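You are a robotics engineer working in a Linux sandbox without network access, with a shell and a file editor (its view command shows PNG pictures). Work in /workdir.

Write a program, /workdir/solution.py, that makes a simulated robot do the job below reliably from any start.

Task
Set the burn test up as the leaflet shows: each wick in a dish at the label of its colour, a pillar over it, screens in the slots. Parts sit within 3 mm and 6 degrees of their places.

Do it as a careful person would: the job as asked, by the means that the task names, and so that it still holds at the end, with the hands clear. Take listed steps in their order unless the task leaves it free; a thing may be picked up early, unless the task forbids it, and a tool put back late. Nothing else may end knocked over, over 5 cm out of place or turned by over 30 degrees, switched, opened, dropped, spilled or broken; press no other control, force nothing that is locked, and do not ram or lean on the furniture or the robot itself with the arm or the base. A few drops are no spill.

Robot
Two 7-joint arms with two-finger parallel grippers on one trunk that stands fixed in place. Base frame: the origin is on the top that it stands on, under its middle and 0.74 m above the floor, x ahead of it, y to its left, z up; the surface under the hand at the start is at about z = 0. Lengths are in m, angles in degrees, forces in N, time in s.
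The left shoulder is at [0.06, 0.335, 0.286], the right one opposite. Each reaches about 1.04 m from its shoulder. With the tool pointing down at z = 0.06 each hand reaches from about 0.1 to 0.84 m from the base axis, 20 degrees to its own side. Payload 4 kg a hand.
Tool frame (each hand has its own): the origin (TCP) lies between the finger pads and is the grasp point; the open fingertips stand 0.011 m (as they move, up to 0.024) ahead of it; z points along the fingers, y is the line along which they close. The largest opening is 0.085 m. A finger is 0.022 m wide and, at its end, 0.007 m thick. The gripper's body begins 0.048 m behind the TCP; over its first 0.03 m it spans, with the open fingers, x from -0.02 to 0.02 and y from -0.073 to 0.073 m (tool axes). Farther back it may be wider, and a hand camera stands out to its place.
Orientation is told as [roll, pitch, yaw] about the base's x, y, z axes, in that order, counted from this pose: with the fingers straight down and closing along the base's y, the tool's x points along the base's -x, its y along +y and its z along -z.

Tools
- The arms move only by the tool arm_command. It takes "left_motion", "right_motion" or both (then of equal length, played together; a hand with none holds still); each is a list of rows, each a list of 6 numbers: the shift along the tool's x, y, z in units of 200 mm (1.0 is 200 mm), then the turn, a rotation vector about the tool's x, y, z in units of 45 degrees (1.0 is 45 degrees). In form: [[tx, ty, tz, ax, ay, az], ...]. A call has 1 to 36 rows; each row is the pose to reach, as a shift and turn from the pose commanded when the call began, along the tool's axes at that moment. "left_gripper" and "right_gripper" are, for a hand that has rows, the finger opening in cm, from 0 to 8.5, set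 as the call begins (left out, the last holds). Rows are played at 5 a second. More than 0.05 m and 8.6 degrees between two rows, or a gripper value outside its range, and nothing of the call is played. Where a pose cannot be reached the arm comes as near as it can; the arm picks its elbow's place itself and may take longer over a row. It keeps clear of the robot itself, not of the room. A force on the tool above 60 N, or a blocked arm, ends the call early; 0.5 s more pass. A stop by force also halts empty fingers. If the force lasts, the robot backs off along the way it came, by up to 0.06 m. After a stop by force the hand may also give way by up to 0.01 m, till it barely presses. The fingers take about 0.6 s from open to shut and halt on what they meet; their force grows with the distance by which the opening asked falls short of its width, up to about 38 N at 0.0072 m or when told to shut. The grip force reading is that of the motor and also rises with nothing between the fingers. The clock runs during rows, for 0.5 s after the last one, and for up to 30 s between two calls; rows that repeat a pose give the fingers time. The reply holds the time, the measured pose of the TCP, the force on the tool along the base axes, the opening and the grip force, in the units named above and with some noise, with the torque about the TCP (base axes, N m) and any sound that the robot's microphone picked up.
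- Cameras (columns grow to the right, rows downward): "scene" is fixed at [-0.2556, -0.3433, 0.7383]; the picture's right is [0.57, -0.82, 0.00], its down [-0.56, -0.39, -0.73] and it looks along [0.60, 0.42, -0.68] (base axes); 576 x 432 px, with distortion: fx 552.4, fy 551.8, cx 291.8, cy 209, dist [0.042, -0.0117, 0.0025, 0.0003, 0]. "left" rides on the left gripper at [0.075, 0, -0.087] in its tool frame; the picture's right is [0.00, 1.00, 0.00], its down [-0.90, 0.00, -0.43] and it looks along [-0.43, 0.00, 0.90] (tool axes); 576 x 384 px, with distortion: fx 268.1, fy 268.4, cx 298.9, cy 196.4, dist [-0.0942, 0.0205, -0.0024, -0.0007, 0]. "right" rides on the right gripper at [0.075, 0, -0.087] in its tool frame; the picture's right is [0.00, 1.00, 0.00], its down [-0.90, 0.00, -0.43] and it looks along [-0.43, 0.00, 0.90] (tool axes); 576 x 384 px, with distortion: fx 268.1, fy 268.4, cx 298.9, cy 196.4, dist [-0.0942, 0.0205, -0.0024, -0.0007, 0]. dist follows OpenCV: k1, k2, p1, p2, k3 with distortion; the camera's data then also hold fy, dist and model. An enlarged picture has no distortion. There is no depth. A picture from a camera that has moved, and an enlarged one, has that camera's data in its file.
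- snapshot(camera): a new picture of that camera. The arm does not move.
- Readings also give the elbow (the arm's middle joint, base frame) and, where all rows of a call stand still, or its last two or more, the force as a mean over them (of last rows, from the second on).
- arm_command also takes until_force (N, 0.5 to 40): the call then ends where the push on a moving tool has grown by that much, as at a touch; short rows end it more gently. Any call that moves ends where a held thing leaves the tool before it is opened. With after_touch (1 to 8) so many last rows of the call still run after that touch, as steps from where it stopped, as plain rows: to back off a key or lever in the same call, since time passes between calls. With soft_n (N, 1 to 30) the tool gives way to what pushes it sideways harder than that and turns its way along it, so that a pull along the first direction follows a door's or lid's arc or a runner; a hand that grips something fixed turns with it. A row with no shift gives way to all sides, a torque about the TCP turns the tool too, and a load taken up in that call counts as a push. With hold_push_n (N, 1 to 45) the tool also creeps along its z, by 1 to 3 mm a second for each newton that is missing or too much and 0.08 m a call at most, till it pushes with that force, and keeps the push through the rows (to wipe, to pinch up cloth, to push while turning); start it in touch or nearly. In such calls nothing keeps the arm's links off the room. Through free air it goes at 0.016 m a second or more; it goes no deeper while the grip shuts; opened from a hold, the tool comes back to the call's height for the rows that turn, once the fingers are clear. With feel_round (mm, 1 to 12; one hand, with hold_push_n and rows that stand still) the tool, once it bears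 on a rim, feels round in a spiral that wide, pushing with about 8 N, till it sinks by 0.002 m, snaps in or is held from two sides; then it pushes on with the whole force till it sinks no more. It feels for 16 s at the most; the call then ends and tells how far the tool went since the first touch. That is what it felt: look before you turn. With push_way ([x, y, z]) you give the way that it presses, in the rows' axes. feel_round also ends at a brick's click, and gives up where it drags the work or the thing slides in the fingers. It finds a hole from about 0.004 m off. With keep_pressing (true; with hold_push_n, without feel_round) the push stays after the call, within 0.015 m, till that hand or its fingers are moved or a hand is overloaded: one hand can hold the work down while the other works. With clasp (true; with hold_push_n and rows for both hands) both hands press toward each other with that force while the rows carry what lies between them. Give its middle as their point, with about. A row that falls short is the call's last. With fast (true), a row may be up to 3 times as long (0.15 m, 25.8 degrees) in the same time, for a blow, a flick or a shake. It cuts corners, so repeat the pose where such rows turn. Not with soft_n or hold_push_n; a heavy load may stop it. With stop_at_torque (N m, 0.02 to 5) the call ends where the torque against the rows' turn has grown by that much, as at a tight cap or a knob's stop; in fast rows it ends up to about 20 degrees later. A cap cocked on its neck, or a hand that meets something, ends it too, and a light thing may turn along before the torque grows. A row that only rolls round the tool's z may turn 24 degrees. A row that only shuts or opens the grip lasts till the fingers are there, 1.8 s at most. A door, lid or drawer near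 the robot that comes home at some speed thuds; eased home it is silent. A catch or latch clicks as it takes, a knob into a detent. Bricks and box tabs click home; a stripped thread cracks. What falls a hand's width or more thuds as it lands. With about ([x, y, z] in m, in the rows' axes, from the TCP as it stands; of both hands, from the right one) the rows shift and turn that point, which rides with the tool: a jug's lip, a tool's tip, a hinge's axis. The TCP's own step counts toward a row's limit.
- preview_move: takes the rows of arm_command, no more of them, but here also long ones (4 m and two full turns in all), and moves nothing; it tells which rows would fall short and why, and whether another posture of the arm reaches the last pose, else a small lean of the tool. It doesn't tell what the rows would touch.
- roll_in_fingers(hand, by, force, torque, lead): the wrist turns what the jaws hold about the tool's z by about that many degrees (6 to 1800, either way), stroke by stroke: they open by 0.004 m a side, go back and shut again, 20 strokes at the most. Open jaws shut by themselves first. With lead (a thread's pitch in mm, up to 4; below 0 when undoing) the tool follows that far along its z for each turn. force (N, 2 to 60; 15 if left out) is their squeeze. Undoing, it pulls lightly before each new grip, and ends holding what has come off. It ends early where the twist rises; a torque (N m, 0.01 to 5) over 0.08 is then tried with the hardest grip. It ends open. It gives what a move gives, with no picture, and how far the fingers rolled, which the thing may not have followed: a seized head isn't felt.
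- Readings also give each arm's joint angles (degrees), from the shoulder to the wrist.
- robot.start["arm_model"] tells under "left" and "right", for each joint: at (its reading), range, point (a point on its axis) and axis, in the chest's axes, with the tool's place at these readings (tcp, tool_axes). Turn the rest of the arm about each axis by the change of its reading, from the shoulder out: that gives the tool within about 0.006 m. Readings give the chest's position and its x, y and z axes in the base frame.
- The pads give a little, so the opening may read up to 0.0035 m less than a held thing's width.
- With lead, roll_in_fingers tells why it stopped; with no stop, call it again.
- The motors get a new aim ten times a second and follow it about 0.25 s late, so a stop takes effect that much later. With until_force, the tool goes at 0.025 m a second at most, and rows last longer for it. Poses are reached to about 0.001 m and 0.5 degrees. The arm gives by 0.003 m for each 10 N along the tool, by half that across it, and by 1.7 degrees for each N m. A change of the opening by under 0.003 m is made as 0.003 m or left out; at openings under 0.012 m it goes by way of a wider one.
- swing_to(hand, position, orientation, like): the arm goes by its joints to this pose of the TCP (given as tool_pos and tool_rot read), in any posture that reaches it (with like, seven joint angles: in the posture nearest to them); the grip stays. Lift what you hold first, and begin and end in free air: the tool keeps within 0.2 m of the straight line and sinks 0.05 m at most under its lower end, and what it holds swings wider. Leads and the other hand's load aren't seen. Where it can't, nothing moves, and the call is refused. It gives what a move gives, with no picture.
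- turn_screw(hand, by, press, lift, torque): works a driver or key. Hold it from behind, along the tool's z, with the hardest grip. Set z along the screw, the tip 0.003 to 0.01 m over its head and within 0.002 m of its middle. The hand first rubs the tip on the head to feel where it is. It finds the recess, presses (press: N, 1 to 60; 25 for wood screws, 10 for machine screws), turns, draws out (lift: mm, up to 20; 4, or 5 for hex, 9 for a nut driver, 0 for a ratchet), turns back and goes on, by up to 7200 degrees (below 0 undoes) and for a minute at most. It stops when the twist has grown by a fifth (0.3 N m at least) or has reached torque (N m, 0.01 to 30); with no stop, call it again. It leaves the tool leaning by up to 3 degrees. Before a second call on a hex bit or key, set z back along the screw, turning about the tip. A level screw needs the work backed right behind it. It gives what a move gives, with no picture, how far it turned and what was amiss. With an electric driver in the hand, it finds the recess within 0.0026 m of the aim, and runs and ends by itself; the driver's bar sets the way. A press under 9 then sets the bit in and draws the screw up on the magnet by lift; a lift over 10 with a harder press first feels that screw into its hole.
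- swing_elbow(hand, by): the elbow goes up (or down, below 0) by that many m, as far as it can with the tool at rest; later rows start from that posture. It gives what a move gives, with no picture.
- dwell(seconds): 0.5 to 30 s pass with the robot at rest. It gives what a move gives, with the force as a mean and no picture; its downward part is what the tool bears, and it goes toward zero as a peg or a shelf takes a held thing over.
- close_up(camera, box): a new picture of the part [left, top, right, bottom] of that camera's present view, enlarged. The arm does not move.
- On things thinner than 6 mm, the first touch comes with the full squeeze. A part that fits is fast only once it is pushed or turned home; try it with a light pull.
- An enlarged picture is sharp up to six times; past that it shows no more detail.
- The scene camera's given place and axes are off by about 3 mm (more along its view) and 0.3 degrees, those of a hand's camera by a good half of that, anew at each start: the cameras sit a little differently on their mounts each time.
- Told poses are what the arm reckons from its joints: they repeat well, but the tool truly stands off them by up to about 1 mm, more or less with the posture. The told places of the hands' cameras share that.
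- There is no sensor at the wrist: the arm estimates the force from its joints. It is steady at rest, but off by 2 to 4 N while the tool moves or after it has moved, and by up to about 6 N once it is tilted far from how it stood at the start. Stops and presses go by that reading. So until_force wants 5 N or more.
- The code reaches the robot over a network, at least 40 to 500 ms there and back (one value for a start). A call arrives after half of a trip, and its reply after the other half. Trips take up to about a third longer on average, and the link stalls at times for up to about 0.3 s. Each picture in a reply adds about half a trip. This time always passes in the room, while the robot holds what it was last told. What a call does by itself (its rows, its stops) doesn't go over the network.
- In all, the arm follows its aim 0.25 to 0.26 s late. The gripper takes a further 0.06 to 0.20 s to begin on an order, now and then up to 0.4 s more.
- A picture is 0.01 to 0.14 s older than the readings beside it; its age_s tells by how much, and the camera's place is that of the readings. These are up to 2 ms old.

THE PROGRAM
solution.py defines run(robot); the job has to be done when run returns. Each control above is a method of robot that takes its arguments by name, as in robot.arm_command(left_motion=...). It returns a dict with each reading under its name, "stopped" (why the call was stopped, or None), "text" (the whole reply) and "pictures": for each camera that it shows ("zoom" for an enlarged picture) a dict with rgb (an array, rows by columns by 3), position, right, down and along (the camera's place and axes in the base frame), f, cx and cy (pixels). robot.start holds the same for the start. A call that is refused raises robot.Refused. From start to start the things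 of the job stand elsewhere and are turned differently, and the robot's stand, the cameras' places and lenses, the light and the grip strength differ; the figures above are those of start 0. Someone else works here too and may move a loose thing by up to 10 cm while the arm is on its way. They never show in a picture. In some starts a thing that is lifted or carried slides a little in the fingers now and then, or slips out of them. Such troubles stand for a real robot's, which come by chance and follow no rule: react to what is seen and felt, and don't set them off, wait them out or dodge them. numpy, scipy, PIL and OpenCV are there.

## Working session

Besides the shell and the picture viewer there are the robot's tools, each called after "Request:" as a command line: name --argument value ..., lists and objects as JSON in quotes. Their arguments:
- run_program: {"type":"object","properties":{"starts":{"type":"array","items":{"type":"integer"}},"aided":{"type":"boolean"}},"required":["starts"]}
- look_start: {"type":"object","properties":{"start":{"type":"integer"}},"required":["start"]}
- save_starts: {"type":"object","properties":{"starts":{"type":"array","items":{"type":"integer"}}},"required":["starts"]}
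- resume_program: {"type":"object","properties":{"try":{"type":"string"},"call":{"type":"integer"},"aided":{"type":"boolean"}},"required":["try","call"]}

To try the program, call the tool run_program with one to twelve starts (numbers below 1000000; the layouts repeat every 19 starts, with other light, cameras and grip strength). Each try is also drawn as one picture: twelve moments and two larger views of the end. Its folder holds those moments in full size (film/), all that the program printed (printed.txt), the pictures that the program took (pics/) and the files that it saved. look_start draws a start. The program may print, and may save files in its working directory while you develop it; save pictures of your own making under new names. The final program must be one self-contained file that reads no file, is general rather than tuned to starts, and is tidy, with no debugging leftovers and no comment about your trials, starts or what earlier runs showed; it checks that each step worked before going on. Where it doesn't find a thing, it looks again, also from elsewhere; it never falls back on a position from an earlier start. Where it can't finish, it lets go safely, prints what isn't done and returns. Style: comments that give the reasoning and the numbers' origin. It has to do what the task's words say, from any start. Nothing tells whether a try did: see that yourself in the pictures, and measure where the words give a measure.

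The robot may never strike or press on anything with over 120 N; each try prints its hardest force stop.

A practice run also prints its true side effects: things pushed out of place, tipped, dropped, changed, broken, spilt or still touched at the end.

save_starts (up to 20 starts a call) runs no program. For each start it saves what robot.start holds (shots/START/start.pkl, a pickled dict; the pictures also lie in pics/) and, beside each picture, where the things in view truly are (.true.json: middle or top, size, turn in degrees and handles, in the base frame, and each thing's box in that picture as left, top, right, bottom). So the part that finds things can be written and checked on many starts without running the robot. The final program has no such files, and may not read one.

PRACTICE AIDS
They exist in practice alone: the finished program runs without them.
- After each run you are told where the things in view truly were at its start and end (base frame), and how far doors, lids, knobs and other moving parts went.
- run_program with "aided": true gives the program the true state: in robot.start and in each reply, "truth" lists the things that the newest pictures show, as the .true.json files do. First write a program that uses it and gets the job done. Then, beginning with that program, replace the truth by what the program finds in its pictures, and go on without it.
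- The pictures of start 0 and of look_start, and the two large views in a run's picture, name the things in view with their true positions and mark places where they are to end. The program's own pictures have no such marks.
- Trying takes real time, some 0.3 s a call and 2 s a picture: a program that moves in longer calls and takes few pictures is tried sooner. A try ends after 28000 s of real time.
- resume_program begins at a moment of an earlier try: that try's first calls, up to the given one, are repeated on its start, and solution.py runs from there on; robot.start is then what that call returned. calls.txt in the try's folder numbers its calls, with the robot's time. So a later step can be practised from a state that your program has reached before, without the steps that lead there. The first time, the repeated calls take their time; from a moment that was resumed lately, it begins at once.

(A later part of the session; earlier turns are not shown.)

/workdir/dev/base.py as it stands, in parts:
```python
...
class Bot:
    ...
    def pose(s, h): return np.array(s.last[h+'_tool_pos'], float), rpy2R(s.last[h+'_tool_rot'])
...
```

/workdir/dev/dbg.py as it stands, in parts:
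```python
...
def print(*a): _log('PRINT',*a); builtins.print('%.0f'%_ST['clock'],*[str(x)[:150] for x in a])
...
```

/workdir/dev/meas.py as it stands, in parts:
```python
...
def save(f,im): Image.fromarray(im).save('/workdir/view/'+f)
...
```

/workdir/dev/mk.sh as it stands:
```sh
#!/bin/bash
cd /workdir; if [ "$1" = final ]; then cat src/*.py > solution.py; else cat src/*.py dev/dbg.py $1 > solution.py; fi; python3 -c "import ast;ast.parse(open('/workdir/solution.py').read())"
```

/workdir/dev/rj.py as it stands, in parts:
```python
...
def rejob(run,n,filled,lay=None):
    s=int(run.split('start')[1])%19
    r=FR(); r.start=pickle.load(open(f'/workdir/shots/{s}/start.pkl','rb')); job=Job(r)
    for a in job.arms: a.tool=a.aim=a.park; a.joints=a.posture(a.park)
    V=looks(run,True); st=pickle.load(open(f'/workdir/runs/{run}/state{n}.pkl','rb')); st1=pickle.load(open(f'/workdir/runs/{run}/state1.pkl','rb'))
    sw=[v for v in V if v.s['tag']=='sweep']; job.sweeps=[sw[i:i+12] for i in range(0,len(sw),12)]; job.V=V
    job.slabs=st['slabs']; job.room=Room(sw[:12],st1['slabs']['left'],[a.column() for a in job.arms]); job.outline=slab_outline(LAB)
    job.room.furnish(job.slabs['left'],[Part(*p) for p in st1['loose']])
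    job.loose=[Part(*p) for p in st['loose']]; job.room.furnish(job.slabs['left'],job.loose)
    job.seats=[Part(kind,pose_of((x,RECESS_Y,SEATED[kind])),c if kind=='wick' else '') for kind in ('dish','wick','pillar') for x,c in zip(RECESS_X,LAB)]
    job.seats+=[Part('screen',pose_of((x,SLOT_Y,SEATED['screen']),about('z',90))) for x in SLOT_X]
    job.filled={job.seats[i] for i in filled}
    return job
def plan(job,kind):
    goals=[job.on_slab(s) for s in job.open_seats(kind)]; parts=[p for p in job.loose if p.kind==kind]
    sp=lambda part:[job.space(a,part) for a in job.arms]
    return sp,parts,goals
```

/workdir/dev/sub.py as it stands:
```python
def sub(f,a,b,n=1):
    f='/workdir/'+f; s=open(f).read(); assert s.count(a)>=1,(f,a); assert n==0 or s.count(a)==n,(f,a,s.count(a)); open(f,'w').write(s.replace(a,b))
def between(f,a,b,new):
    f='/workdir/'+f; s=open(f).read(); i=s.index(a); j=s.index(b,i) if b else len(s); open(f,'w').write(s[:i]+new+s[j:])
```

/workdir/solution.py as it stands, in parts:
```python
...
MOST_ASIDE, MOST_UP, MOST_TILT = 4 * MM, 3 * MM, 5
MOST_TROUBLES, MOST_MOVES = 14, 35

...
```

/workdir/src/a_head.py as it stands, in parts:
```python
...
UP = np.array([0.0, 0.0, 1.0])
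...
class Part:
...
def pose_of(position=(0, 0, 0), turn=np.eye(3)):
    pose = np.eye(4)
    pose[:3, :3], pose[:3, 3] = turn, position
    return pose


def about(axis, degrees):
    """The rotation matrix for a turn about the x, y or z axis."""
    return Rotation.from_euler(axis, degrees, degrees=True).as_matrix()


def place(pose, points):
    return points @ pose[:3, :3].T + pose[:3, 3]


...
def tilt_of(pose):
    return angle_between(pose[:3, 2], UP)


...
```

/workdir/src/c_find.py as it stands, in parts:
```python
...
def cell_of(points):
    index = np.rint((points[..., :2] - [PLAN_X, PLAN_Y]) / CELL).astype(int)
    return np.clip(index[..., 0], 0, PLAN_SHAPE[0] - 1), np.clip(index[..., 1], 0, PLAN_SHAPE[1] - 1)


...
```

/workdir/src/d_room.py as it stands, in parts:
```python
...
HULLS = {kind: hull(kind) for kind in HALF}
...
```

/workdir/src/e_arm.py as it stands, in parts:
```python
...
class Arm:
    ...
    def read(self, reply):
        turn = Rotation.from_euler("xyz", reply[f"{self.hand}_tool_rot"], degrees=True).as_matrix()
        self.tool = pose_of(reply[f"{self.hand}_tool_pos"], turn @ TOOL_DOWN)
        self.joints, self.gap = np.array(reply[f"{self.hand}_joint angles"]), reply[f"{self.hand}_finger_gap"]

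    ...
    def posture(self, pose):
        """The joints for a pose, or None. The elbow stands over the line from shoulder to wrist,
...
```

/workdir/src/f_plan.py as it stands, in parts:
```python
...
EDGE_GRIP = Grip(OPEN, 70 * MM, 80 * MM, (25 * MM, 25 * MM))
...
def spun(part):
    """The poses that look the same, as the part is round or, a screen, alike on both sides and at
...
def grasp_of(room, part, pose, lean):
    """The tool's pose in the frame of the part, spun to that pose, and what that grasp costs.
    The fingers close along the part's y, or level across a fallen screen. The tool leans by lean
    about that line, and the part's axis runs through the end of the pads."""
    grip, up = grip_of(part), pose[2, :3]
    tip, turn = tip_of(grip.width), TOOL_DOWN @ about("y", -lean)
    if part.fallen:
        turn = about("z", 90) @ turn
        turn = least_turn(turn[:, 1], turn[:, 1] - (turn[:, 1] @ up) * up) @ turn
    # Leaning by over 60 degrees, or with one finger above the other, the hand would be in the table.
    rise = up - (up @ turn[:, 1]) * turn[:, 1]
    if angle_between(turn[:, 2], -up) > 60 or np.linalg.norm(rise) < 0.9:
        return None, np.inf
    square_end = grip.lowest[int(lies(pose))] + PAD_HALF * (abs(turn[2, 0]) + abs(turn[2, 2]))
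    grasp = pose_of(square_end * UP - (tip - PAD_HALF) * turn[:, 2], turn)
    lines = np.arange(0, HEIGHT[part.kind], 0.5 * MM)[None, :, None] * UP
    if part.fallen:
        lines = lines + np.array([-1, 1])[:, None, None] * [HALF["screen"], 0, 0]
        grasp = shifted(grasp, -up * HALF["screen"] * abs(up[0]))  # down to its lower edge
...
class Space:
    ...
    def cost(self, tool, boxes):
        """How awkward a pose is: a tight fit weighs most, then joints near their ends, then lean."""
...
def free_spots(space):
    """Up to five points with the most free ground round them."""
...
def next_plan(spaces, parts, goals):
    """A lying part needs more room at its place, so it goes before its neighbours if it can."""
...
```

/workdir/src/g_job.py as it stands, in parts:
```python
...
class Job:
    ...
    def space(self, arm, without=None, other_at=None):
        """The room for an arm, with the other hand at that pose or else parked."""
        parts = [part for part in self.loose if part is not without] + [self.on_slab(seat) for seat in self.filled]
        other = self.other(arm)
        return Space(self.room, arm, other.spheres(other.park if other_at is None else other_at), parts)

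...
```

```bash
cd /workdir; cat > /tmp/e.py <<'EOF'
exec(open('/workdir/dev/sub.py').read())
sub('src/f_plan.py','''    if part.fallen:
        turn = about("z", 90) @ turn
''','''    if part.fallen:
        if abs(lean) != 90:
            return None, np.inf  # only the pads' very ends reach its edges, so they have to lie along them
        turn = about("z", 90) @ turn
''')
EOF
python3 /tmp/e.py; cat > /tmp/t3.py <<'EOF'
exec(open('/workdir/dev/rj.py').read())
np.set_printoptions(suppress=True,precision=0,linewidth=200)
def show_plan(pl):
    if not pl: print('  none'); return
    print('  ',pl.part.name,pl.arm.hand,'lean',pl.lean,'cost %.1f'%pl.cost,pl.part.middle*1e3,'->',pl.goal.middle*1e3,'tilt %.0f'%tilt_of(pl.target),pl.arm.posture(pl.source@pl.grasp),pl.arm.posture(pl.target@pl.grasp))
    if pl.onward: show_plan(pl.onward)
job=rejob('018_start45',1,range(10)); job.V=job.sweeps=None
print([s*1e3 for s in free_spots(job.space(job.arms[0]))])
for x,y,h in [(.421,.121,4),(.361,.1,21),(.361,.1,111),(.2,.3,50),(.22,.1,150),(.47,.1,70),(.45,.35,70)]:
    part=Part('screen',pose_of((x,y,.0015),about('z',h)@about('x',90))@pose_of(-UP*.0475)); job.loose=[part]
    sp,parts,goals=plan(job,'screen'); t=time.time()
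    print(x,y,h,[(s.arm.hand,lean,i,round(s.cost(src@g,EDGE_GRIP.boxes),1)) for s in sp(part) for lean in (-90,90) for i,src in enumerate(spun(part)) for g,c in [grasp_of(job.room,part,src,lean)] if g is not None])
    show_plan(next_plan(sp,parts,goals)); print('  %.0fs'%(time.time()-t),flush=True)
EOF
python3 /tmp/t3.py
```

```text
[array([170., 328.,   0.]), array([150., 486.,   0.]), array([ 150., -202.,    0.]), array([ 476., -182.,    0.]), array([ 150., -338.,    0.])]
0.421 0.121 4 [('left', -90, 0, np.float64(0.2)), ('left', -90, 3, np.float64(0.7)), ('left', 90, 1, np.float64(0.7)), ('left', 90, 2, np.float64(0.2)), ('right', -90, 0, np.float64(0.7)), ('right', -90, 3, np.float64(0.1)), ('right', 90, 1, np.float64(0.1)), ('right', 90, 2, np.float64(1.0))]
   screen left lean 90 cost 3.4 [421. 121.   2.] -> [ 150. -202.  178.] tilt 0 [ 31.  41.  -0. 111.  -0.  28.  55.] [ 45.  67.   0.  87. -76.  96. -25.]
   screen right lean 30 cost 1.5 [ 150. -202.  178.] -> [393. 231.  56.] tilt 0 [ 88.   5.   0. 128.  16.  73.  24.] [ 47.  48.  -0.  80. -40.  43. -91.]
  10s
0.361 0.1 21 [('left', -90, 0, np.float64(0.7)), ('left', -90, 3, np.float64(3.5)), ('left', 90, 1, np.float64(4.1)), ('left', 90, 2, np.float64(0.2)), ('right', -90, 0, np.float64(0.9)), ('right', -90, 3, np.float64(2.9)), ('right', 90, 1, np.float64(3.5)), ('right', 90, 2, np.float64(0.6))]
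   screen left lean 90 cost 3.5 [361. 100.   2.] -> [ 150. -202.  178.] tilt 0 [ 38.  39.  -0. 118.  -0.  23.  31.] [ 45.  67.   0.  87. -76.  96. -25.]
   screen right lean 30 cost 1.5 [ 150. -202.  178.] -> [393. 231.  56.] tilt 0 [ 88.   5.   0. 128.  16.  73.  24.] [ 47.  48.  -0.  80. -40.  43. -91.]
  11s
0.361 0.1 111 []
  none
  0s
0.2 0.3 50 [('left', -90, 0, inf), ('left', -90, 3, inf), ('left', 90, 1, inf), ('left', 90, 2, inf), ('right', -90, 0, np.float64(0.5)), ('right', -90, 3, inf), ('right', 90, 1, inf), ('right', 90, 2, inf)]
  none
  2s
0.22 0.1 150 [('left', -90, 0, np.float64(3.4)), ('left', -90, 3, inf), ('left', 90, 1, np.float64(1.7)), ('left', 90, 2, inf), ('right', -90, 0, np.float64(2.3)), ('right', -90, 3, np.float64(1.0)), ('right', 90, 1, np.float64(0.9)), ('right', 90, 2, np.float64(2.5))]
  none
  8s
0.47 0.1 70 [('left', -90, 0, np.float64(0.0)), ('left', -90, 3, np.float64(1.1)), ('left', 90, 1, np.float64(1.0)), ('left', 90, 2, np.float64(3.3)), ('right', -90, 0, np.float64(0.1)), ('right', -90, 3, np.float64(0.4)), ('right', 90, 1, np.float64(0.4)), ('right', 90, 2, np.float64(3.4))]
   screen left lean 90 cost 4.2 [470. 100.   2.] -> [ 150. -202.  178.] tilt 0 [  4.  52. -40. 103.  47.  43. 130.] [ 45.  67.   0.  87. -76.  96. -25.]
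   screen right lean 30 cost 1.5 [ 150. -202.  178.] -> [393. 231.  56.] tilt 0 [ 88.   5.   0. 128.  16.  73.  24.] [ 47.  48.  -0.  80. -40.  43. -91.]
  11s
0.45 0.35 70 []
  none
  0s
```

```bash
cd /workdir; cat > /tmp/t4.py <<'EOF'
exec(open('/workdir/dev/rj.py').read())
np.set_printoptions(suppress=True,precision=0,linewidth=200)
job=rejob('021_start45',4,range(10)); job.V=job.sweeps=None
print([s*1e3 for s in free_spots(job.space(job.arms[0]))])
part=job.loose[0]; print(part.pose.round(3).tolist())
sp,parts,goals=plan(job,'screen')
print([(s.arm.hand,lean,i,round(s.cost(src@g,EDGE_GRIP.boxes),1)) for s in sp(part) for lean in (-90,90) for i,src in enumerate(spun(part)) for g,c in [grasp_of(job.room,part,src,lean)] if g is not None])
print(next_plan(sp,parts,goals))
h=job.room.heights; im=np.dstack([np.clip(h/0.03,0,1)*255]*3).astype(np.uint8); r,c=cell_of(place(part.pose,HULLS['screen'])); im[r,c]=(255,0,0)
save('a.png',cv2.resize(im[::-1,::-1],None,fx=1.5,fy=1.5))
EOF
python3 /tmp/t4.py
```

```text
Traceback (most recent call last):
  File "/tmp/t4.py", line 3, in <module>
    job=rejob('021_start45',4,range(10)); job.V=job.sweeps=None
  File "<string>", line 8, in rejob
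FileNotFoundError: [Errno 2] No such file or directory: '/workdir/runs/021_start45/state1.pkl'
```

View /workdir/view/a.png

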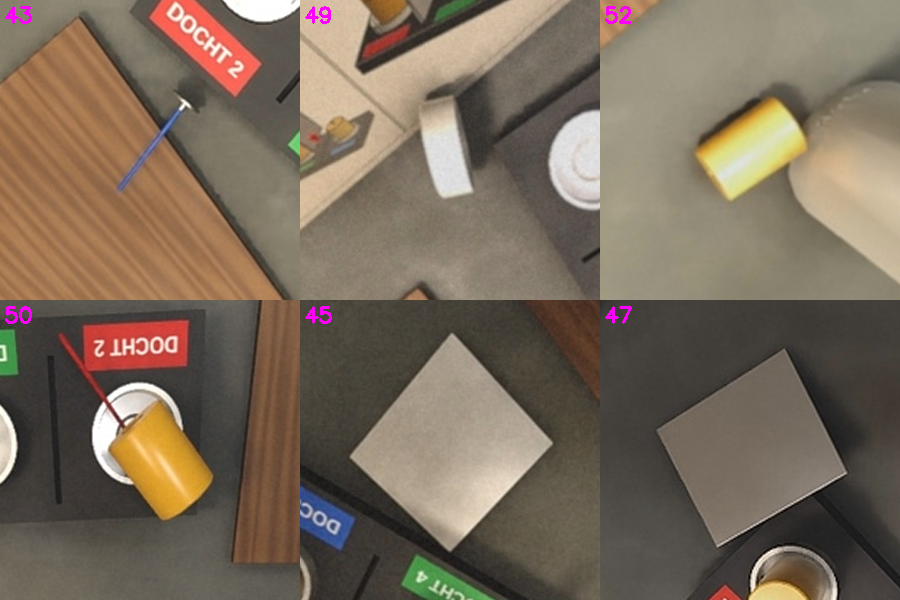

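```bash
cd /workdir; ls runs/021_start45/; sed -i "s#st1=pickle.load(open(f'/workdir/runs/{run}/state1.pkl','rb'))#st1=pickle.load(open(sorted(__import__('glob').glob(f'/workdir/runs/{run}/state?.pkl'))[0],'rb'))#" dev/rj.py; python3 /tmp/t4.py
```

```text
calls.txt
film
film.png
log.txt
looks.pkl
pics
printed.txt
solution.py
state10.pkl
state11.pkl
state12.pkl
state13.pkl
state14.pkl
state3.pkl
state4.pkl
state5.pkl
state6.pkl
state7.pkl
state8.pkl
state9.pkl
[array([172., 480.,   0.]), array([422., -76.,   9.]), array([280., -76.,   9.]), array([184., 352.,   0.]), array([ 150., -202.,    0.])]
[[0.933, 0.0, 0.361, 0.343], [0.361, 0.0, -0.933, 0.144], [-0.0, 1.0, -0.0, 0.002], [0.0, 0.0, 0.0, 1.0]]
[('left', -90, 0, np.float64(0.7)), ('left', -90, 3, np.float64(3.8)), ('left', 90, 1, np.float64(4.6)), ('left', 90, 2, np.float64(0.2)), ('right', -90, 0, np.float64(1.0)), ('right', -90, 3, np.float64(3.2)), ('right', 90, 1, np.float64(3.9)), ('right', 90, 2, np.float64(0.6))]
Plan(arm=<__main__.Arm object at 0x7f84508fd940>, part=Part(kind='screen', pose=array([[ 1.,  0.,  0.,  0.],
       [ 0.,  0., -1.,  0.],
       [-0.,  1., -0.,  0.],
       [ 0.,  0.,  0.,  1.]]), colour=''), goal=Part(kind='screen', pose=array([[-0., -1.,  0.,  0.],
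       [ 1., -0.,  0., -0.],
       [ 0.,  0.,  1.,  0.],
       [ 0.,  0.,  0.,  1.]]), colour=''), lean=90, source=array([[ 1.,  0., -0.,  0.],
       [ 0., -0.,  1.,  0.],
       [-0., -1., -0.,  0.],
       [ 0.,  0.,  0.,  1.]]), target=array([[-0., -1.,  0.,  0.],
       [ 1., -0.,  0., -0.],
       [ 0.,  0.,  1.,  0.],
       [ 0.,  0.,  0.,  1.]]), grasp=array([[ 0., -1.,  0., -0.],
       [-0.,  0.,  1., -0.],
       [-1., -0., -0.,  0.],
       [ 0.,  0.,  0.,  1.]]), cost=np.float64(3.478612724045062), carry=[array([[ 0., -1., -0.,  0.],
       [-1., -0., -0.,  0.],
       [ 0.,  0., -1.,  0.],
       [ 0.,  0.,  0.,  1.]]), array([[ 0., -1., -0.,  0.],
       [-1., -0.,  0.,  0.],
       [-0.,  0., -1.,  0.],
       [ 0.,  0.,  0.,  1.]]), array([[ 1., -1., -0.,  0.],
       [-1., -1.,  0.,  0.],
       [-0.,  0., -1.,  0.],
       [ 0.,  0.,  0.,  1.]]), array([[ 1., -1., -0.,  0.],
       [-1., -1.,  0.,  0.],
       [-0.,  0., -1.,  0.],
       [ 0.,  0.,  0.,  1.]]), array([[ 1., -1., -0.,  0.],
       [-1., -1., -0.,  0.],
       [-0.,  0., -1.,  0.],
       [ 0.,  0.,  0.,  1.]]), array([[ 1., -1., -0.,  0.],
       [-1., -1., -0.,  0.],
       [-0.,  0., -1.,  0.],
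       [ 0.,  0.,  0.,  1.]]), array([[ 1., -1., -0.,  0.],
       [-1., -1., -0.,  0.],
       [-0.,  0., -1.,  0.],
       [ 0.,  0.,  0.,  1.]]), array([[ 1., -0., -1.,  0.],
       [-1., -1., -0.,  0.],
       [-0.,  0., -1.,  0.],
       [ 0.,  0.,  0.,  1.]]), array([[ 1., -0., -1.,  0.],
       [-0., -1., -0., -0.],
       [-0.,  0., -1.,  0.],
       [ 0.,  0.,  0.,  1.]]), array([[ 1., -0., -1.,  0.],
       [-0., -1., -0., -0.],
       [-1.,  0., -1.,  0.],
       [ 0.,  0.,  0.,  1.]]), array([[ 1., -0., -1.,  0.],
       [-0., -1., -0., -0.],
       [-1.,  0., -1.,  0.],
       [ 0.,  0.,  0.,  1.]]), array([[ 1., -0., -1.,  0.],
       [-0., -1., -0., -0.],
       [-1.,  0., -1.,  0.],
       [ 0.,  0.,  0.,  1.]]), array([[ 1.,  0., -1.,  0.],
       [-0., -1., -0., -0.],
       [-1.,  0., -1.,  0.],
       [ 0.,  0.,  0.,  1.]]), array([[ 1.,  0., -1.,  0.],
       [-0., -1., -0., -0.],
       [-1.,  0., -1.,  0.],
       [ 0.,  0.,  0.,  1.]]), array([[ 1.,  0., -1.,  0.],
       [-0., -1., -0., -0.],
       [-1.,  0., -0.,  0.],
       [ 0.,  0.,  0.,  1.]]), array([[ 0.,  0., -1.,  0.],
       [-0., -1., -0., -0.],
       [-1.,  0., -0.,  0.],
       [ 0.,  0.,  0.,  1.]]), array([[ 0.,  0., -1.,  0.],
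       [-0., -1., -0., -0.],
       [-1.,  0., -0.,  0.],
       [ 0.,  0.,  0.,  1.]]), array([[ 0.,  0., -1.,  0.],
       [-0., -1., -0., -0.],
       [-1.,  0., -0.,  0.],
       [ 0.,  0.,  0.,  1.]]), array([[ 0.,  0., -1.,  0.],
       [-0., -1., -0., -0.],
       [-1.,  0., -0.,  0.],
       [ 0.,  0.,  0.,  1.]]), array([[ 0.,  0., -1.,  0.],
       [-0., -1., -0., -0.],
       [-1.,  0., -0.,  0.],
       [ 0.,  0.,  0.,  1.]]), array([[-0.,  1., -1.,  0.],
       [-0., -1., -1., -0.],
       [-1., -0.,  0.,  0.],
       [ 0.,  0.,  0.,  1.]])], onward=Plan(arm=<__main__.Arm object at 0x7f8450915810>, part=Part(kind='screen', pose=array([[-0., -1.,  0.,  0.],
       [ 1., -0.,  0., -0.],
       [ 0.,  0.,  1.,  0.],
       [ 0.,  0.,  0.,  1.]]), colour=''), goal=Part(kind='screen', pose=array([[-0., -1.,  0.,  0.],
       [ 1., -0.,  0.,  0.],
       [ 0.,  0.,  1.,  0.],
       [ 0.,  0.,  0.,  1.]]), colour=''), lean=30, source=array([[ 0.,  1.,  0.,  0.],
       [-1.,  0.,  0., -0.],
       [ 0.,  0.,  1.,  0.],
       [ 0.,  0.,  0.,  1.]]), target=array([[-0., -1.,  0.,  0.],
       [ 1., -0.,  0.,  0.],
       [ 0.,  0.,  1.,  0.],
       [ 0.,  0.,  0.,  1.]]), grasp=array([[-1.,  0.,  0., -0.],
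       [ 0.,  1.,  0.,  0.],
       [-0.,  0., -1.,  0.],
       [ 0.,  0.,  0.,  1.]]), cost=np.float64(1.4637653840596583), carry=[array([[-0.,  1.,  0.,  0.],
       [ 1.,  1., -0., -0.],
       [-1.,  0., -1.,  0.],
       [ 0.,  0.,  0.,  1.]]), array([[-0.,  1.,  0.,  0.],
       [ 1.,  0., -0., -0.],
       [-0.,  0., -1.,  0.],
       [ 0.,  0.,  0.,  1.]]), array([[-0.,  1.,  0.,  0.],
       [ 1.,  0., -0., -0.],
       [-0.,  0., -1.,  0.],
       [ 0.,  0.,  0.,  1.]]), array([[-0.,  1.,  0.,  0.],
       [ 1.,  0., -0., -0.],
       [-0.,  0., -1.,  0.],
       [ 0.,  0.,  0.,  1.]]), array([[-0.,  1.,  0.,  0.],
       [ 1.,  0., -0., -0.],
       [-0.,  0., -1.,  0.],
       [ 0.,  0.,  0.,  1.]]), array([[ 0.,  1.,  0.,  0.],
       [ 1.,  0., -0., -0.],
       [-0.,  0., -1.,  0.],
       [ 0.,  0.,  0.,  1.]]), array([[ 0.,  1.,  0.,  0.],
       [ 1., -0., -0., -0.],
       [-0.,  0., -1.,  0.],
       [ 0.,  0.,  0.,  1.]]), array([[ 0.,  1.,  0.,  0.],
       [ 1., -0., -0., -0.],
       [-0.,  0., -1.,  0.],
       [ 0.,  0.,  0.,  1.]]), array([[ 0.,  1.,  0.,  0.],
       [ 1., -0., -0., -0.],
       [-0.,  0., -1.,  0.],
       [ 0.,  0.,  0.,  1.]]), array([[ 0.,  1., -0.,  0.],
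       [ 1., -0., -0., -0.],
       [-0.,  0., -1.,  0.],
       [ 0.,  0.,  0.,  1.]]), array([[ 0.,  1., -0.,  0.],
       [ 1., -0., -0., -0.],
       [-0.,  0., -1.,  0.],
       [ 0.,  0.,  0.,  1.]]), array([[ 1.,  1., -0.,  0.],
       [ 1., -1., -0., -0.],
       [-0.,  0., -1.,  0.],
       [ 0.,  0.,  0.,  1.]]), array([[ 1.,  1., -0.,  0.],
       [ 1., -1., -0., -0.],
       [-0.,  0., -1.,  0.],
       [ 0.,  0.,  0.,  1.]]), array([[ 1.,  1., -0.,  0.],
       [ 1., -1., -0., -0.],
       [-0.,  0., -1.,  0.],
       [ 0.,  0.,  0.,  1.]]), array([[ 1.,  1., -0.,  0.],
       [ 1., -1., -0.,  0.],
       [-0.,  0., -1.,  0.],
       [ 0.,  0.,  0.,  1.]]), array([[ 1.,  0., -0.,  0.],
       [ 0., -1., -0.,  0.],
       [-0.,  0., -1.,  0.],
       [ 0.,  0.,  0.,  1.]]), array([[ 1.,  0., -0.,  0.],
       [ 0., -1., -0.,  0.],
       [-0.,  0., -1.,  0.],
       [ 0.,  0.,  0.,  1.]]), array([[ 1.,  0., -0.,  0.],
       [ 0., -1., -0.,  0.],
       [-0., -0., -1.,  0.],
       [ 0.,  0.,  0.,  1.]]), array([[ 1.,  0., -0.,  0.],
       [ 0., -1., -0.,  0.],
       [-0., -0., -1.,  0.],
       [ 0.,  0.,  0.,  1.]]), array([[ 1.,  0., -0.,  0.],
       [ 0., -1.,  0.,  0.],
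       [-0., -0., -1.,  0.],
       [ 0.,  0.,  0.,  1.]]), array([[ 1., -0., -0.,  0.],
       [ 0., -1.,  0.,  0.],
       [-0., -0., -1.,  0.],
       [ 0.,  0.,  0.,  1.]]), array([[ 1., -0., -0.,  0.],
       [-0., -1.,  0.,  0.],
       [-0., -0., -1.,  0.],
       [ 0.,  0.,  0.,  1.]]), array([[ 1., -0., -0.,  0.],
       [-0., -1.,  0.,  0.],
       [-0., -0., -1.,  0.],
       [ 0.,  0.,  0.,  1.]]), array([[ 1., -0., -0.,  0.],
       [-0., -1.,  0.,  0.],
       [-0., -0., -1.,  0.],
       [ 0.,  0.,  0.,  1.]]), array([[ 1., -0., -0.,  0.],
       [-0., -1.,  0.,  0.],
       [-0., -0., -1.,  0.],
       [ 0.,  0.,  0.,  1.]]), array([[ 1., -1., -0.,  0.],
       [-0., -1.,  0.,  0.],
       [-0., -0., -1.,  0.],
       [ 0.,  0.,  0.,  1.]]), array([[ 1., -1., -0.,  0.],
       [-1., -1.,  0.,  0.],
       [-0., -0., -1.,  0.],
       [ 0.,  0.,  0.,  1.]]), array([[ 1., -1., -0.,  0.],
       [-1., -1.,  0.,  0.],
       [-0., -0., -1.,  0.],
       [ 0.,  0.,  0.,  1.]]), array([[ 1., -1., -0.,  0.],
       [-1., -1.,  0.,  0.],
       [-0., -0., -1.,  0.],
       [ 0.,  0.,  0.,  1.]]), array([[ 1., -1., -0.,  0.],
       [-1., -1.,  0.,  0.],
       [-0., -0., -1.,  0.],
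       [ 0.,  0.,  0.,  1.]]), array([[ 0., -1., -0.,  0.],
       [-1., -0.,  0.,  0.],
       [-0., -0., -1.,  0.],
       [ 0.,  0.,  0.,  1.]]), array([[ 0., -1., -0.,  0.],
       [-1., -0.,  0.,  0.],
       [-0., -0., -1.,  0.],
       [ 0.,  0.,  0.,  1.]]), array([[ 0., -1., -0.,  0.],
       [-1., -0.,  0.,  0.],
       [-1., -0., -1.,  0.],
       [ 0.,  0.,  0.,  1.]])], onward=None))
```

View /workdir/view/a.png

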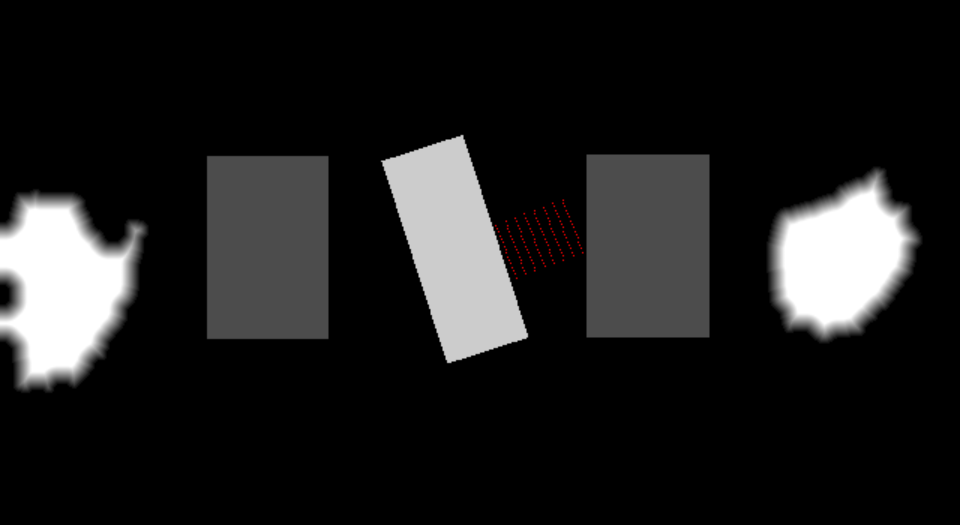

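```bash
cd /workdir; dev/mk.sh; sed -i 's/^MOST_TROUBLES, MOST_MOVES = 14, 35/MOST_TROUBLES, MOST_MOVES = 5, 35/' solution.py
```

```text
(no output)
```

Request:
resume_program --try "018_start45" --call 540 --aided true

```text
start 45: the program ran to its end; ended at 1498 s after 182 calls; force stops 0; side effects: none; picture: runs/022_start45/film.png
truly, at the start (base frame, m): burn test slab middle [0.347, 0.213, 0.012], turned 18.0 degrees; drip dish middle [0.265, 0.425, 0.019], turned -90.0 degrees; red test wick middle [0.269, 0.485, 0.043], turned -139.0 degrees; test pillar middle [0.148, -0.015, 0.026], turned 126.0 degrees; drip dish middle [0.351, 0.435, 0.019], turned 22.0 degrees; green test wick middle [0.317, 0.543, 0.043], turned 145.0 degrees; test pillar middle [0.26, -0.09, 0.035], turned -90.0 degrees; drip dish middle [0.445, 0.404, 0.019], turned 25.0 degrees; blue test wick middle [0.467, 0.52, 0.043], turned 124.0 degrees; test pillar middle [0.318, -0.045, 0.035], turned -90.0 degrees; draught screen middle [0.384, -0.045, 0.057], turned -90.0 degrees; draught screen middle [0.449, -0.045, 0.057], turned -90.0 degrees; burn test leaflet middle [0.63, 0.25, 0.133], turned -89.0 degrees; screen board middle [0.35, -0.045, 0.014], turned -90.0 degrees; dish board middle [0.35, 0.465, 0.005], turned -90.0 degrees; green t-shirt middle [0.344, -0.293, 0.036], its own corners (two of the hem, then the upper outer ends) [[0.264, -0.29, 0.003], [0.339, -0.271, 0.002], [0.362, -0.393, 0.001], [0.284, -0.222, 0.003]], the middle of its top edge [0.437, -0.347, 0.002], 18% lying open
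truly, at the end (base frame, m): burn test slab middle [0.347, 0.213, 0.012], turned 18.0 degrees; drip dish middle [0.249, 0.19, 0.025], turned -41.0 degrees; test pillar middle [0.249, 0.19, 0.048], turned 159.0 degrees; drip dish middle [0.344, 0.221, 0.025], turned -31.0 degrees; green test wick middle [0.344, 0.221, 0.053], turned 76.0 degrees; test pillar middle [0.439, 0.25, 0.048], turned -43.0 degrees; drip dish middle [0.439, 0.251, 0.025], turned -2.0 degrees; blue test wick middle [0.439, 0.25, 0.053], turned 84.0 degrees; test pillar middle [0.344, 0.221, 0.048], turned -57.0 degrees; draught screen middle [0.296, 0.201, 0.056], turned -72.0 degrees; draught screen middle [0.395, 0.232, 0.056], turned 108.0 degrees; green t-shirt middle [0.344, -0.293, 0.036], its own corners (two of the hem, then the upper outer ends) [[0.264, -0.29, 0.003], [0.339, -0.271, 0.002], [0.362, -0.393, 0.001], [0.284, -0.222, 0.003]], the middle of its top edge [0.437, -0.347, 0.002], 18% lying open; burn test leaflet middle [0.63, 0.25, 0.133], turned -89.0 degrees; dish board middle [0.35, 0.465, 0.005], turned -90.0 degrees; screen board middle [0.35, -0.045, 0.014], turned -90.0 degrees
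1261 Trouble: the dish is not where it was
1498 The burn test is set up.
```

```bash
cd /workdir; grep -n "PLAN" runs/022_start45/log.txt; sed -n '/PLAN screen left/,$p' runs/022_start45/log.txt | cut -c1-190 | head -50
```

```text
43:1336.4 PLAN screen left lean 90 tilt 90 cost 3.4 [421.2 119.    1.5] -> [ 150.  -202.   177.5] STATION
54:1379.6 PLAN screen right lean 30 tilt 0 cost 1.5 [ 150.  -202.   177.5] -> [392.9 231.4  56.5] 
1336.4 PLAN screen left lean 90 tilt 90 cost 3.4 [421.2 119.    1.5] -> [ 150.  -202.   177.5] STATION
1354.8    swing#115 l [422.  107.6 160. ] dq 1
1356.2    mv#116 l [422.4 108.2  64.3] e [0.4 0.6 0.4] 0.2deg F [ 0.1  1.4 -0.4] gap 85.3 q [ 30  35  -1 109   1  35  54] 
1356.2   fit v61 screen 0.92 moved [-0.3  2.2 -1.9] 0.2deg err [-0.1  0.2 -2.4] tilt 89.8/90 yaw 3.8/-176.0
1357.8    mv#118 l [422.  110.   64.4] e [0.3 0.1 0.4] 0.1deg F [-0.2  1.4  0.4] gap 85.3 q [ 30  35  -1 110   1  35  54] 
1360.7    mv#119 l [422.4 109.7  15.6] e [ 0.7 -0.1 -0.4] 0.1deg F [ 0.   0.6 -0.2] gap 85.3 q [ 30  41  -1 111   2  28  54] 
1364.8    mv#120 l [422.2 109.9  10.8] e [0.5 0.1 2.8] 0.1deg F [-1.5 -0.5  0.4] gap 85.3 q [ 30  42  -1 111   2  27  54] TOUCH
1365.9    mv#121 l [422.2 109.8  13.2] e [ 0.  -0.1 -0.1] 0.1deg F [ 0.4 -0.1 -1.9] gap 85.3 q [ 30  41  -1 111   2  27  54] 
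1367.8    mv#122 l [422.2 109.7  13.3] e [ 0.  -0.2  0. ] 0.1deg F [ 0.2 -0.1 -1.5] gap 79.9 q [ 30  41  -1 111   2  27  54] 
1378.4    mv#124 l [ 161.  -195.7  115.8] e [ 0.2  0.1 -0.2] 0.3deg F [-6.1 -1.6 -1.4] gap 79.9 q [ 37  75 -13  84 -67  86 -25] 
1379.6    mv#125 l [ 161.6 -195.3  165.2] e [ 0.1 -0.5 -0.8] 0.1deg F [-6.5 -2.6  0. ] gap 79.9 q [ 36  69 -14  87 -68  86 -28] 
1379.6 PLAN screen right lean 30 tilt 0 cost 1.5 [ 150.  -202.   177.5] -> [392.9 231.4  56.5] 
1383.4    swing#126 r [ 134.2 -174.7  264.6] dq 10
1383.4   fit v62 screen 0.57 moved [-0.2  2.4 -0.1] 0.4deg err [-1.2  1.4  1.4] tilt 0.3/0 yaw 119.8/-60.0
1385.5    mv#128 r [ 134.7 -172.4  264.4] e [ 0.2  0.1 -0.3] 0.1deg F [2.3 2.  1.9] gap 17.7 q [ 81   4 -10 119  15  84  24] 
1388.6    mv#129 r [ 147.  -194.4  220.8] e [ 0.3 -0.3 -0.5] 0.1deg F [1.7 2.5 1.6] gap 17.7 q [ 79   6  -9 128  17  74  23] 
1390.6    mv#130 r [ 146.7 -193.9  220.8] e [-0.   0.2 -0.5] 0.2deg F [2.8 3.2 2.2] gap 2.7 q [ 79   6  -9 128  17  74  23] 
1392.5    mv#131 l [ 161.6 -195.1  165.5] e [ 0.1 -0.3 -0.5] 0.3deg F [-6.  -3.1 -0.6] gap 85.3 q [ 36  69 -14  87 -68  86 -28] 
1395.9    mv#132 l [ 265.1 -135.8  166.1] e [-0.4 -0.9  0.1] 0.3deg F [-5.3 -2.   1.5] gap 85.3 q [ 27  71 -11  76 -60  98 -34] 
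1397.5    mv#133 l [ 265.2 -135.7  166.2] e [-0.3 -0.8  0.2] 0.3deg F [-5.5 -1.9  1.6] gap 85.3 q [ 27  71 -11  77 -60  98 -34] 
1402.2    swing#134 l [330. 520. 360.] dq 4
1416.9    mv#136 r [395.7 224.9 221.3] e [ 0.8 -0.3 -0. ] 0.3deg F [-0.8 -1.2 -0.4] gap 2.7 q [ 58  40  21  73 -46  63 -95] 
1416.9   fit v63 screen 0.81 moved [-0.2  1.1  0.7] 1.9deg err [-0.1 -0.9  2.3] tilt 1.5/0 yaw 107.9/108.0 HELD
1416.9   slab v63 0.72 n202 [ 0.2  0.4 -0. ] 0.06deg
1422.2    mv#138 r [399.4 211.2 123.8] e [ 0.2 -1.  -0.6] 0.2deg F [ 1.6 -0.2  0.2] gap 2.7 q [ 48  46  11  87 -64  50 -68] 
1422.2   fit v64 screen 0.82 moved [-0.7  2.1 -2. ] 1.4deg err [-0.1  1.2  0.1] tilt 10.3/10 yaw 107.8/108.0 HELD
1422.2   slab v64 0.71 n263 [-0.2  0.8  0.2] 0.02deg
1423.7    mv#140 r [400.1 209.6 125.9] e [ 0.3  0.1 -0.3] 0.2deg F [-0.2 -0.6  0.1] gap 2.7 q [ 46  46  10  88 -66  50 -66] 
1426.2    mv#141 r [399.8 209.8 115.4] e [ 0.   0.3 -0.2] 0.2deg F [-0.1 -0.7  1.2] gap 2.7 q [ 46  47   9  88 -66  50 -65] 
1426.2   lower -> -1.9
1430.3    mv#142 r [395.6 223.  110.7] e [ 0.1  0.2 -0. ] 0.2deg F [0.7 1.8 1.2] gap 2.7 q [ 56  48  18  80 -54  52 -84] 
1432.8    mv#143 r [395.6 223.6 101.2] e [0.1 0.8 1.5] 0.1deg F [0.7 0.  4.9] gap 2.7 q [ 56  49  18  81 -54  51 -83] 
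1432.8   lower -> -0.5
1434.6    mv#144 r [395.3 222.8  99.6] e [-0.2  0.  -0.1] 0.1deg F [ 0.3 -1.1  1.9] gap 18.0 q [ 56  49  17  81 -54  50 -83] 
1436.3    mv#145 r [402.9 198.4 142.9] e [-0.2 -1.  -0.3] 0.1deg F [-0.5  0.2  1.6] gap 18.0 q [ 55  44  19  82 -51  54 -84] 
1438.5    mv#146 r [402.9 198.9 142.8] e [-0.2 -0.5 -0.4] 0.1deg F [-0.5  0.2  1.8] gap 84.7 q [ 55  44  19  82 -51  54 -84] 
1438.5 INSPECT ['screen']
1439.8    mv#147 r [402.9 198.9 160.1] e [-0.2 -0.5  0.1] 0.1deg F [-1.  -0.6  1.1] gap 84.7 q [ 55  43  19  81 -50  56 -86] 
1446.1    swing#148 r [392.9 231.4 160. ] dq 1
1452.2    swing#151 r [392.9 231.4 160. ] dq 1
1458.0    swing#154 r [392.9 231.4 160. ] dq 1
1458.0   slab v65 0.67 n761 [0.2 0.1 0.1] 0.02deg
1458.0   fit v66 screen 0.62 moved [ 2.3  0.2 -1.1] 3.4deg err [ 0.1  0.4 -0.5] tilt 3.4/4 yaw 107.8/108.0 CHECK n3
1458.0 INSPECT ['pillar', 'pillar', 'pillar', 'screen', 'screen']
1466.7    swing#157 r [ 360. -300.  360.] dq 7
1474.6    swing#158 l [344.6 218.3 160. ] dq 0
1482.8    swing#165 l [344.6 218.3 160. ] dq 1
1491.3    swing#172 l [344.6 218.3 160. ] dq 4
1491.3   slab v71 0.62 n871 [0.  0.  0.1] 0.02deg
1491.3   fit v72 pillar 0.83 moved [ 0.   0.4 -0.1] 0.2deg err [ 0.1 -0.6  0. ] tilt 0.2/0 CHECK n3
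```

View /workdir/runs/022_start45/film.png

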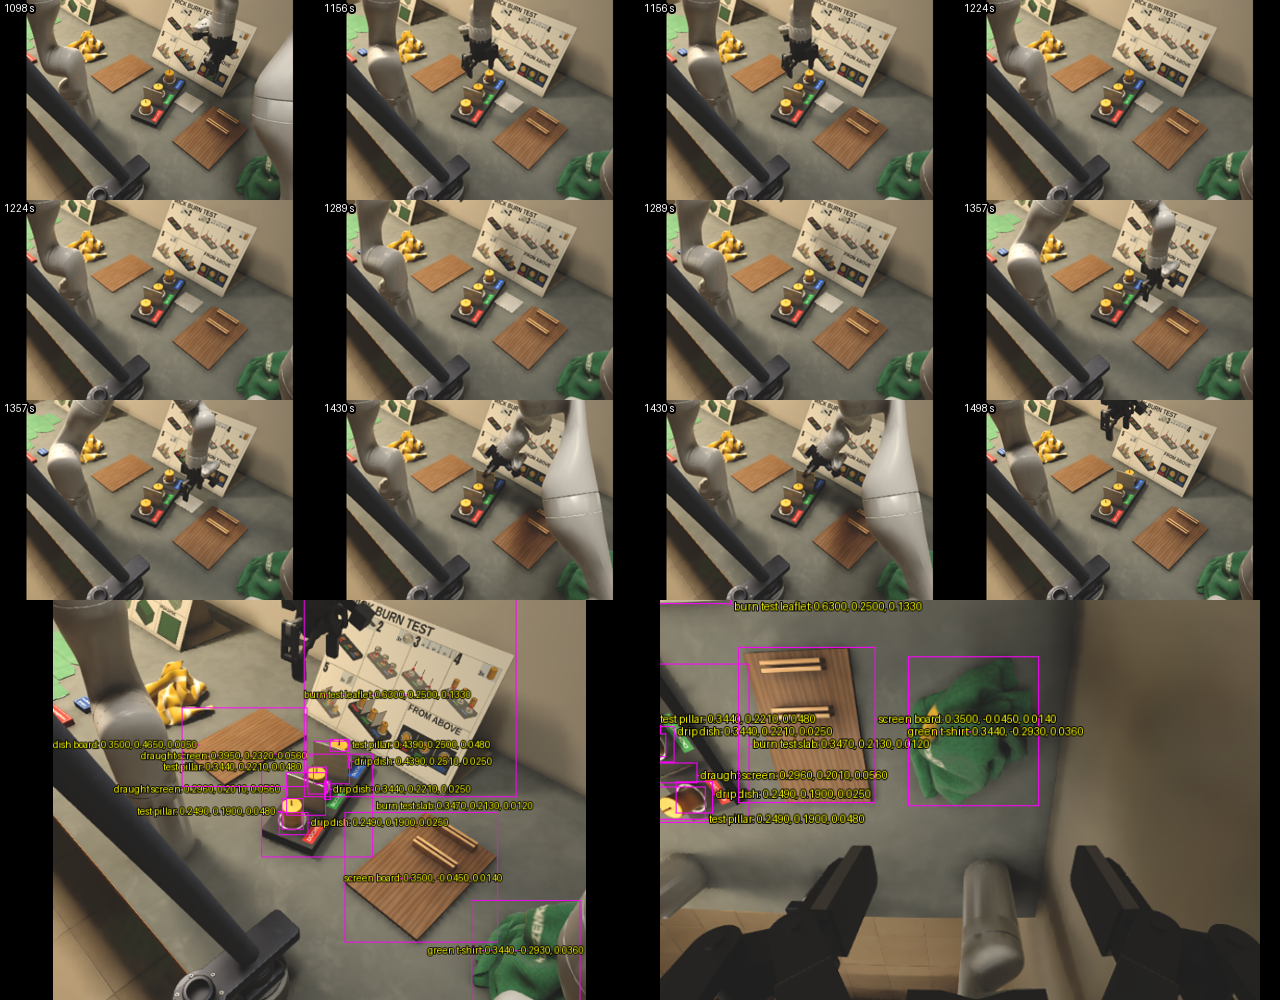

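```bash
cd /workdir; dev/mk.sh; sed -i 's/^MOST_TROUBLES, MOST_MOVES = 14, 35/MOST_TROUBLES, MOST_MOVES = 7, 35/' solution.py; cp -r src /tmp/src_022
```

```text
(no output)
```

Request:
resume_program --try "018_start50" --call 358 --aided true

```text
start 50: the program ran to its end; ended at 1598 s after 470 calls; force stops 0; side effects: none; picture: runs/023_start50/film.png
truly, at the start (base frame, m): burn test slab middle [0.313, 0.108, 0.012], turned 92.0 degrees; drip dish middle [0.214, 0.344, 0.019], turned -172.0 degrees; red test wick middle [0.262, 0.485, 0.005], turned 1.0 degrees; test pillar middle [0.089, -0.098, 0.026], turned -116.0 degrees; drip dish middle [0.338, 0.322, 0.019], turned -86.0 degrees; green test wick middle [0.333, 0.407, 0.043], turned -86.0 degrees; test pillar middle [0.26, -0.19, 0.035], turned -90.0 degrees; drip dish middle [0.416, 0.355, 0.019], turned 85.0 degrees; blue test wick middle [0.399, 0.445, 0.043], turned 89.0 degrees; test pillar middle [0.318, -0.145, 0.035], turned -90.0 degrees; draught screen middle [0.384, -0.145, 0.057], turned -90.0 degrees; draught screen middle [0.449, -0.145, 0.057], turned -90.0 degrees; burn test leaflet middle [0.615, 0.184, 0.133], turned -87.0 degrees; screen board middle [0.35, -0.145, 0.014], turned -90.0 degrees; green t-shirt middle [0.344, -0.393, 0.036], its own corners (two of the hem, then the upper outer ends) [[0.264, -0.39, 0.003], [0.34, -0.371, 0.002], [0.362, -0.493, 0.001], [0.285, -0.322, 0.003]], the middle of its top edge [0.438, -0.446, 0.002], 18% lying open; dish board middle [0.336, 0.362, 0.005], turned -86.0 degrees
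truly, at the end (base frame, m): burn test slab middle [0.313, 0.108, 0.012], turned 92.0 degrees; drip dish middle [0.306, 0.108, 0.025], turned -98.0 degrees; red test wick middle [0.334, 0.033, 0.04], turned 140.0 degrees; test pillar middle [0.178, 0.463, 0.019], turned 135.0 degrees; drip dish middle [0.302, 0.208, 0.025], turned -85.0 degrees; green test wick middle [0.306, 0.108, 0.053], turned -147.0 degrees; test pillar middle [0.26, -0.19, 0.035], turned -90.0 degrees; drip dish middle [0.31, 0.008, 0.025], turned 27.0 degrees; blue test wick middle [0.302, 0.208, 0.053], turned 57.0 degrees; test pillar middle [0.318, -0.145, 0.035], turned -90.0 degrees; draught screen middle [0.384, -0.145, 0.057], turned -90.0 degrees; draught screen middle [0.449, -0.145, 0.057], turned -90.0 degrees; matchbox middle [0.162, 0.768, 0.008], turned -87.0 degrees; birthday candle pack middle [0.086, 0.768, 0.009], turned -87.0 degrees; green t-shirt middle [0.344, -0.393, 0.036], its own corners (two of the hem, then the upper outer ends) [[0.264, -0.39, 0.003], [0.34, -0.371, 0.002], [0.362, -0.493, 0.001], [0.285, -0.322, 0.003]], the middle of its top edge [0.438, -0.446, 0.002], 18% lying open; yellow tea towel middle [0.332, 0.643, 0.021], its own corners [[0.427, 0.724, 0.001], [0.379, 0.636, 0.001], [0.383, 0.552, 0.001], [0.159, 0.699, 0.001]], 24% lying open
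935 Trouble: there is no free way to move a wick
1060 Trouble: there is no free way to move a wick
1150 Trouble: there is no free way to move a wick
1276 Trouble: the red wick is not where it was
1378 Trouble: there is no free way to move a wick
1467 Trouble: there is no free way to move a wick
1594 Trouble: the red wick is not where it was
1598 Not done: red wick, pillar, pillar, pillar, screen, screen
```

Request:
resume_program --try "018_start43" --call 242 --aided true

```text
start 43: the program ran to its end; ended at 1355 s after 433 calls; force stops 0; side effects: none; picture: runs/024_start43/film.png
truly, at the start (base frame, m): burn test slab middle [0.309, 0.172, 0.012], turned -170.0 degrees; drip dish middle [0.224, 0.339, 0.019], turned 157.0 degrees; red test wick middle [0.237, 0.417, 0.043], turned -118.0 degrees; test pillar middle [0.24, -0.127, 0.035], turned -89.0 degrees; drip dish middle [0.367, 0.302, 0.019], turned 74.0 degrees; green test wick middle [0.4, 0.41, 0.043], turned -35.0 degrees; test pillar middle [0.275, -0.229, 0.035], turned -56.0 degrees; drip dish middle [0.449, 0.301, 0.019], turned -177.0 degrees; blue test wick middle [0.463, 0.386, 0.043], turned 16.0 degrees; test pillar middle [0.299, -0.17, 0.035], turned -89.0 degrees; draught screen middle [0.364, -0.169, 0.057], turned -89.0 degrees; draught screen middle [0.429, -0.167, 0.057], turned -89.0 degrees; burn test leaflet middle [0.631, 0.065, 0.133], turned -90.0 degrees; green t-shirt middle [0.344, -0.393, 0.036], its own corners (two of the hem, then the upper outer ends) [[0.264, -0.39, 0.003], [0.339, -0.371, 0.002], [0.362, -0.493, 0.001], [0.284, -0.322, 0.003]], the middle of its top edge [0.437, -0.447, 0.002], 18% lying open; screen board middle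 [0.331, -0.17, 0.014], turned -89.0 degrees; dish board middle [0.343, 0.364, 0.005], turned -95.0 degrees
truly, at the end (base frame, m): burn test slab middle [0.309, 0.172, 0.012], turned -170.0 degrees; drip dish middle [0.31, 0.164, 0.025], turned 152.0 degrees; red test wick middle [0.41, 0.181, 0.053], turned 151.0 degrees; test pillar middle [0.24, -0.127, 0.035], turned -89.0 degrees; drip dish middle [0.211, 0.148, 0.025], turned 129.0 degrees; green test wick middle [0.311, 0.164, 0.053], turned -87.0 degrees; test pillar middle [0.275, -0.229, 0.035], turned -56.0 degrees; drip dish middle [0.409, 0.181, 0.025], turned 152.0 degrees; blue test wick middle [0.197, 0.176, 0.039], turned -143.0 degrees; test pillar middle [0.299, -0.17, 0.035], turned -89.0 degrees; draught screen middle [0.364, -0.169, 0.057], turned -89.0 degrees; draught screen middle [0.429, -0.167, 0.057], turned -89.0 degrees; green t-shirt middle [0.344, -0.393, 0.036], its own corners (two of the hem, then the upper outer ends) [[0.264, -0.39, 0.003], [0.339, -0.371, 0.002], [0.362, -0.493, 0.001], [0.284, -0.322, 0.003]], the middle of its top edge [0.437, -0.447, 0.002], 18% lying open; dish board middle [0.343, 0.364, 0.005], turned -95.0 degrees; screen board middle [0.331, -0.17, 0.014], turned -89.0 degrees; burn test leaflet middle [0.631, 0.065, 0.133], turned -90.0 degrees
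674 Trouble: the fingers missed the blue wick
797 Trouble: the fingers missed the blue wick
928 Trouble: the blue wick is not in the fingers as it was
1034 Trouble: the left arm was stopped: stopped in row 11 (left hand): the held thing left the tool; the commanded pose is now the measured one
1171 Trouble: a blue wick is not in sight
1261 Trouble: there is no free way to move a wick
1348 Trouble: there is no free way to move a wick
1355 Not done: blue wick, pillar, pillar, pillar, screen, screen
```

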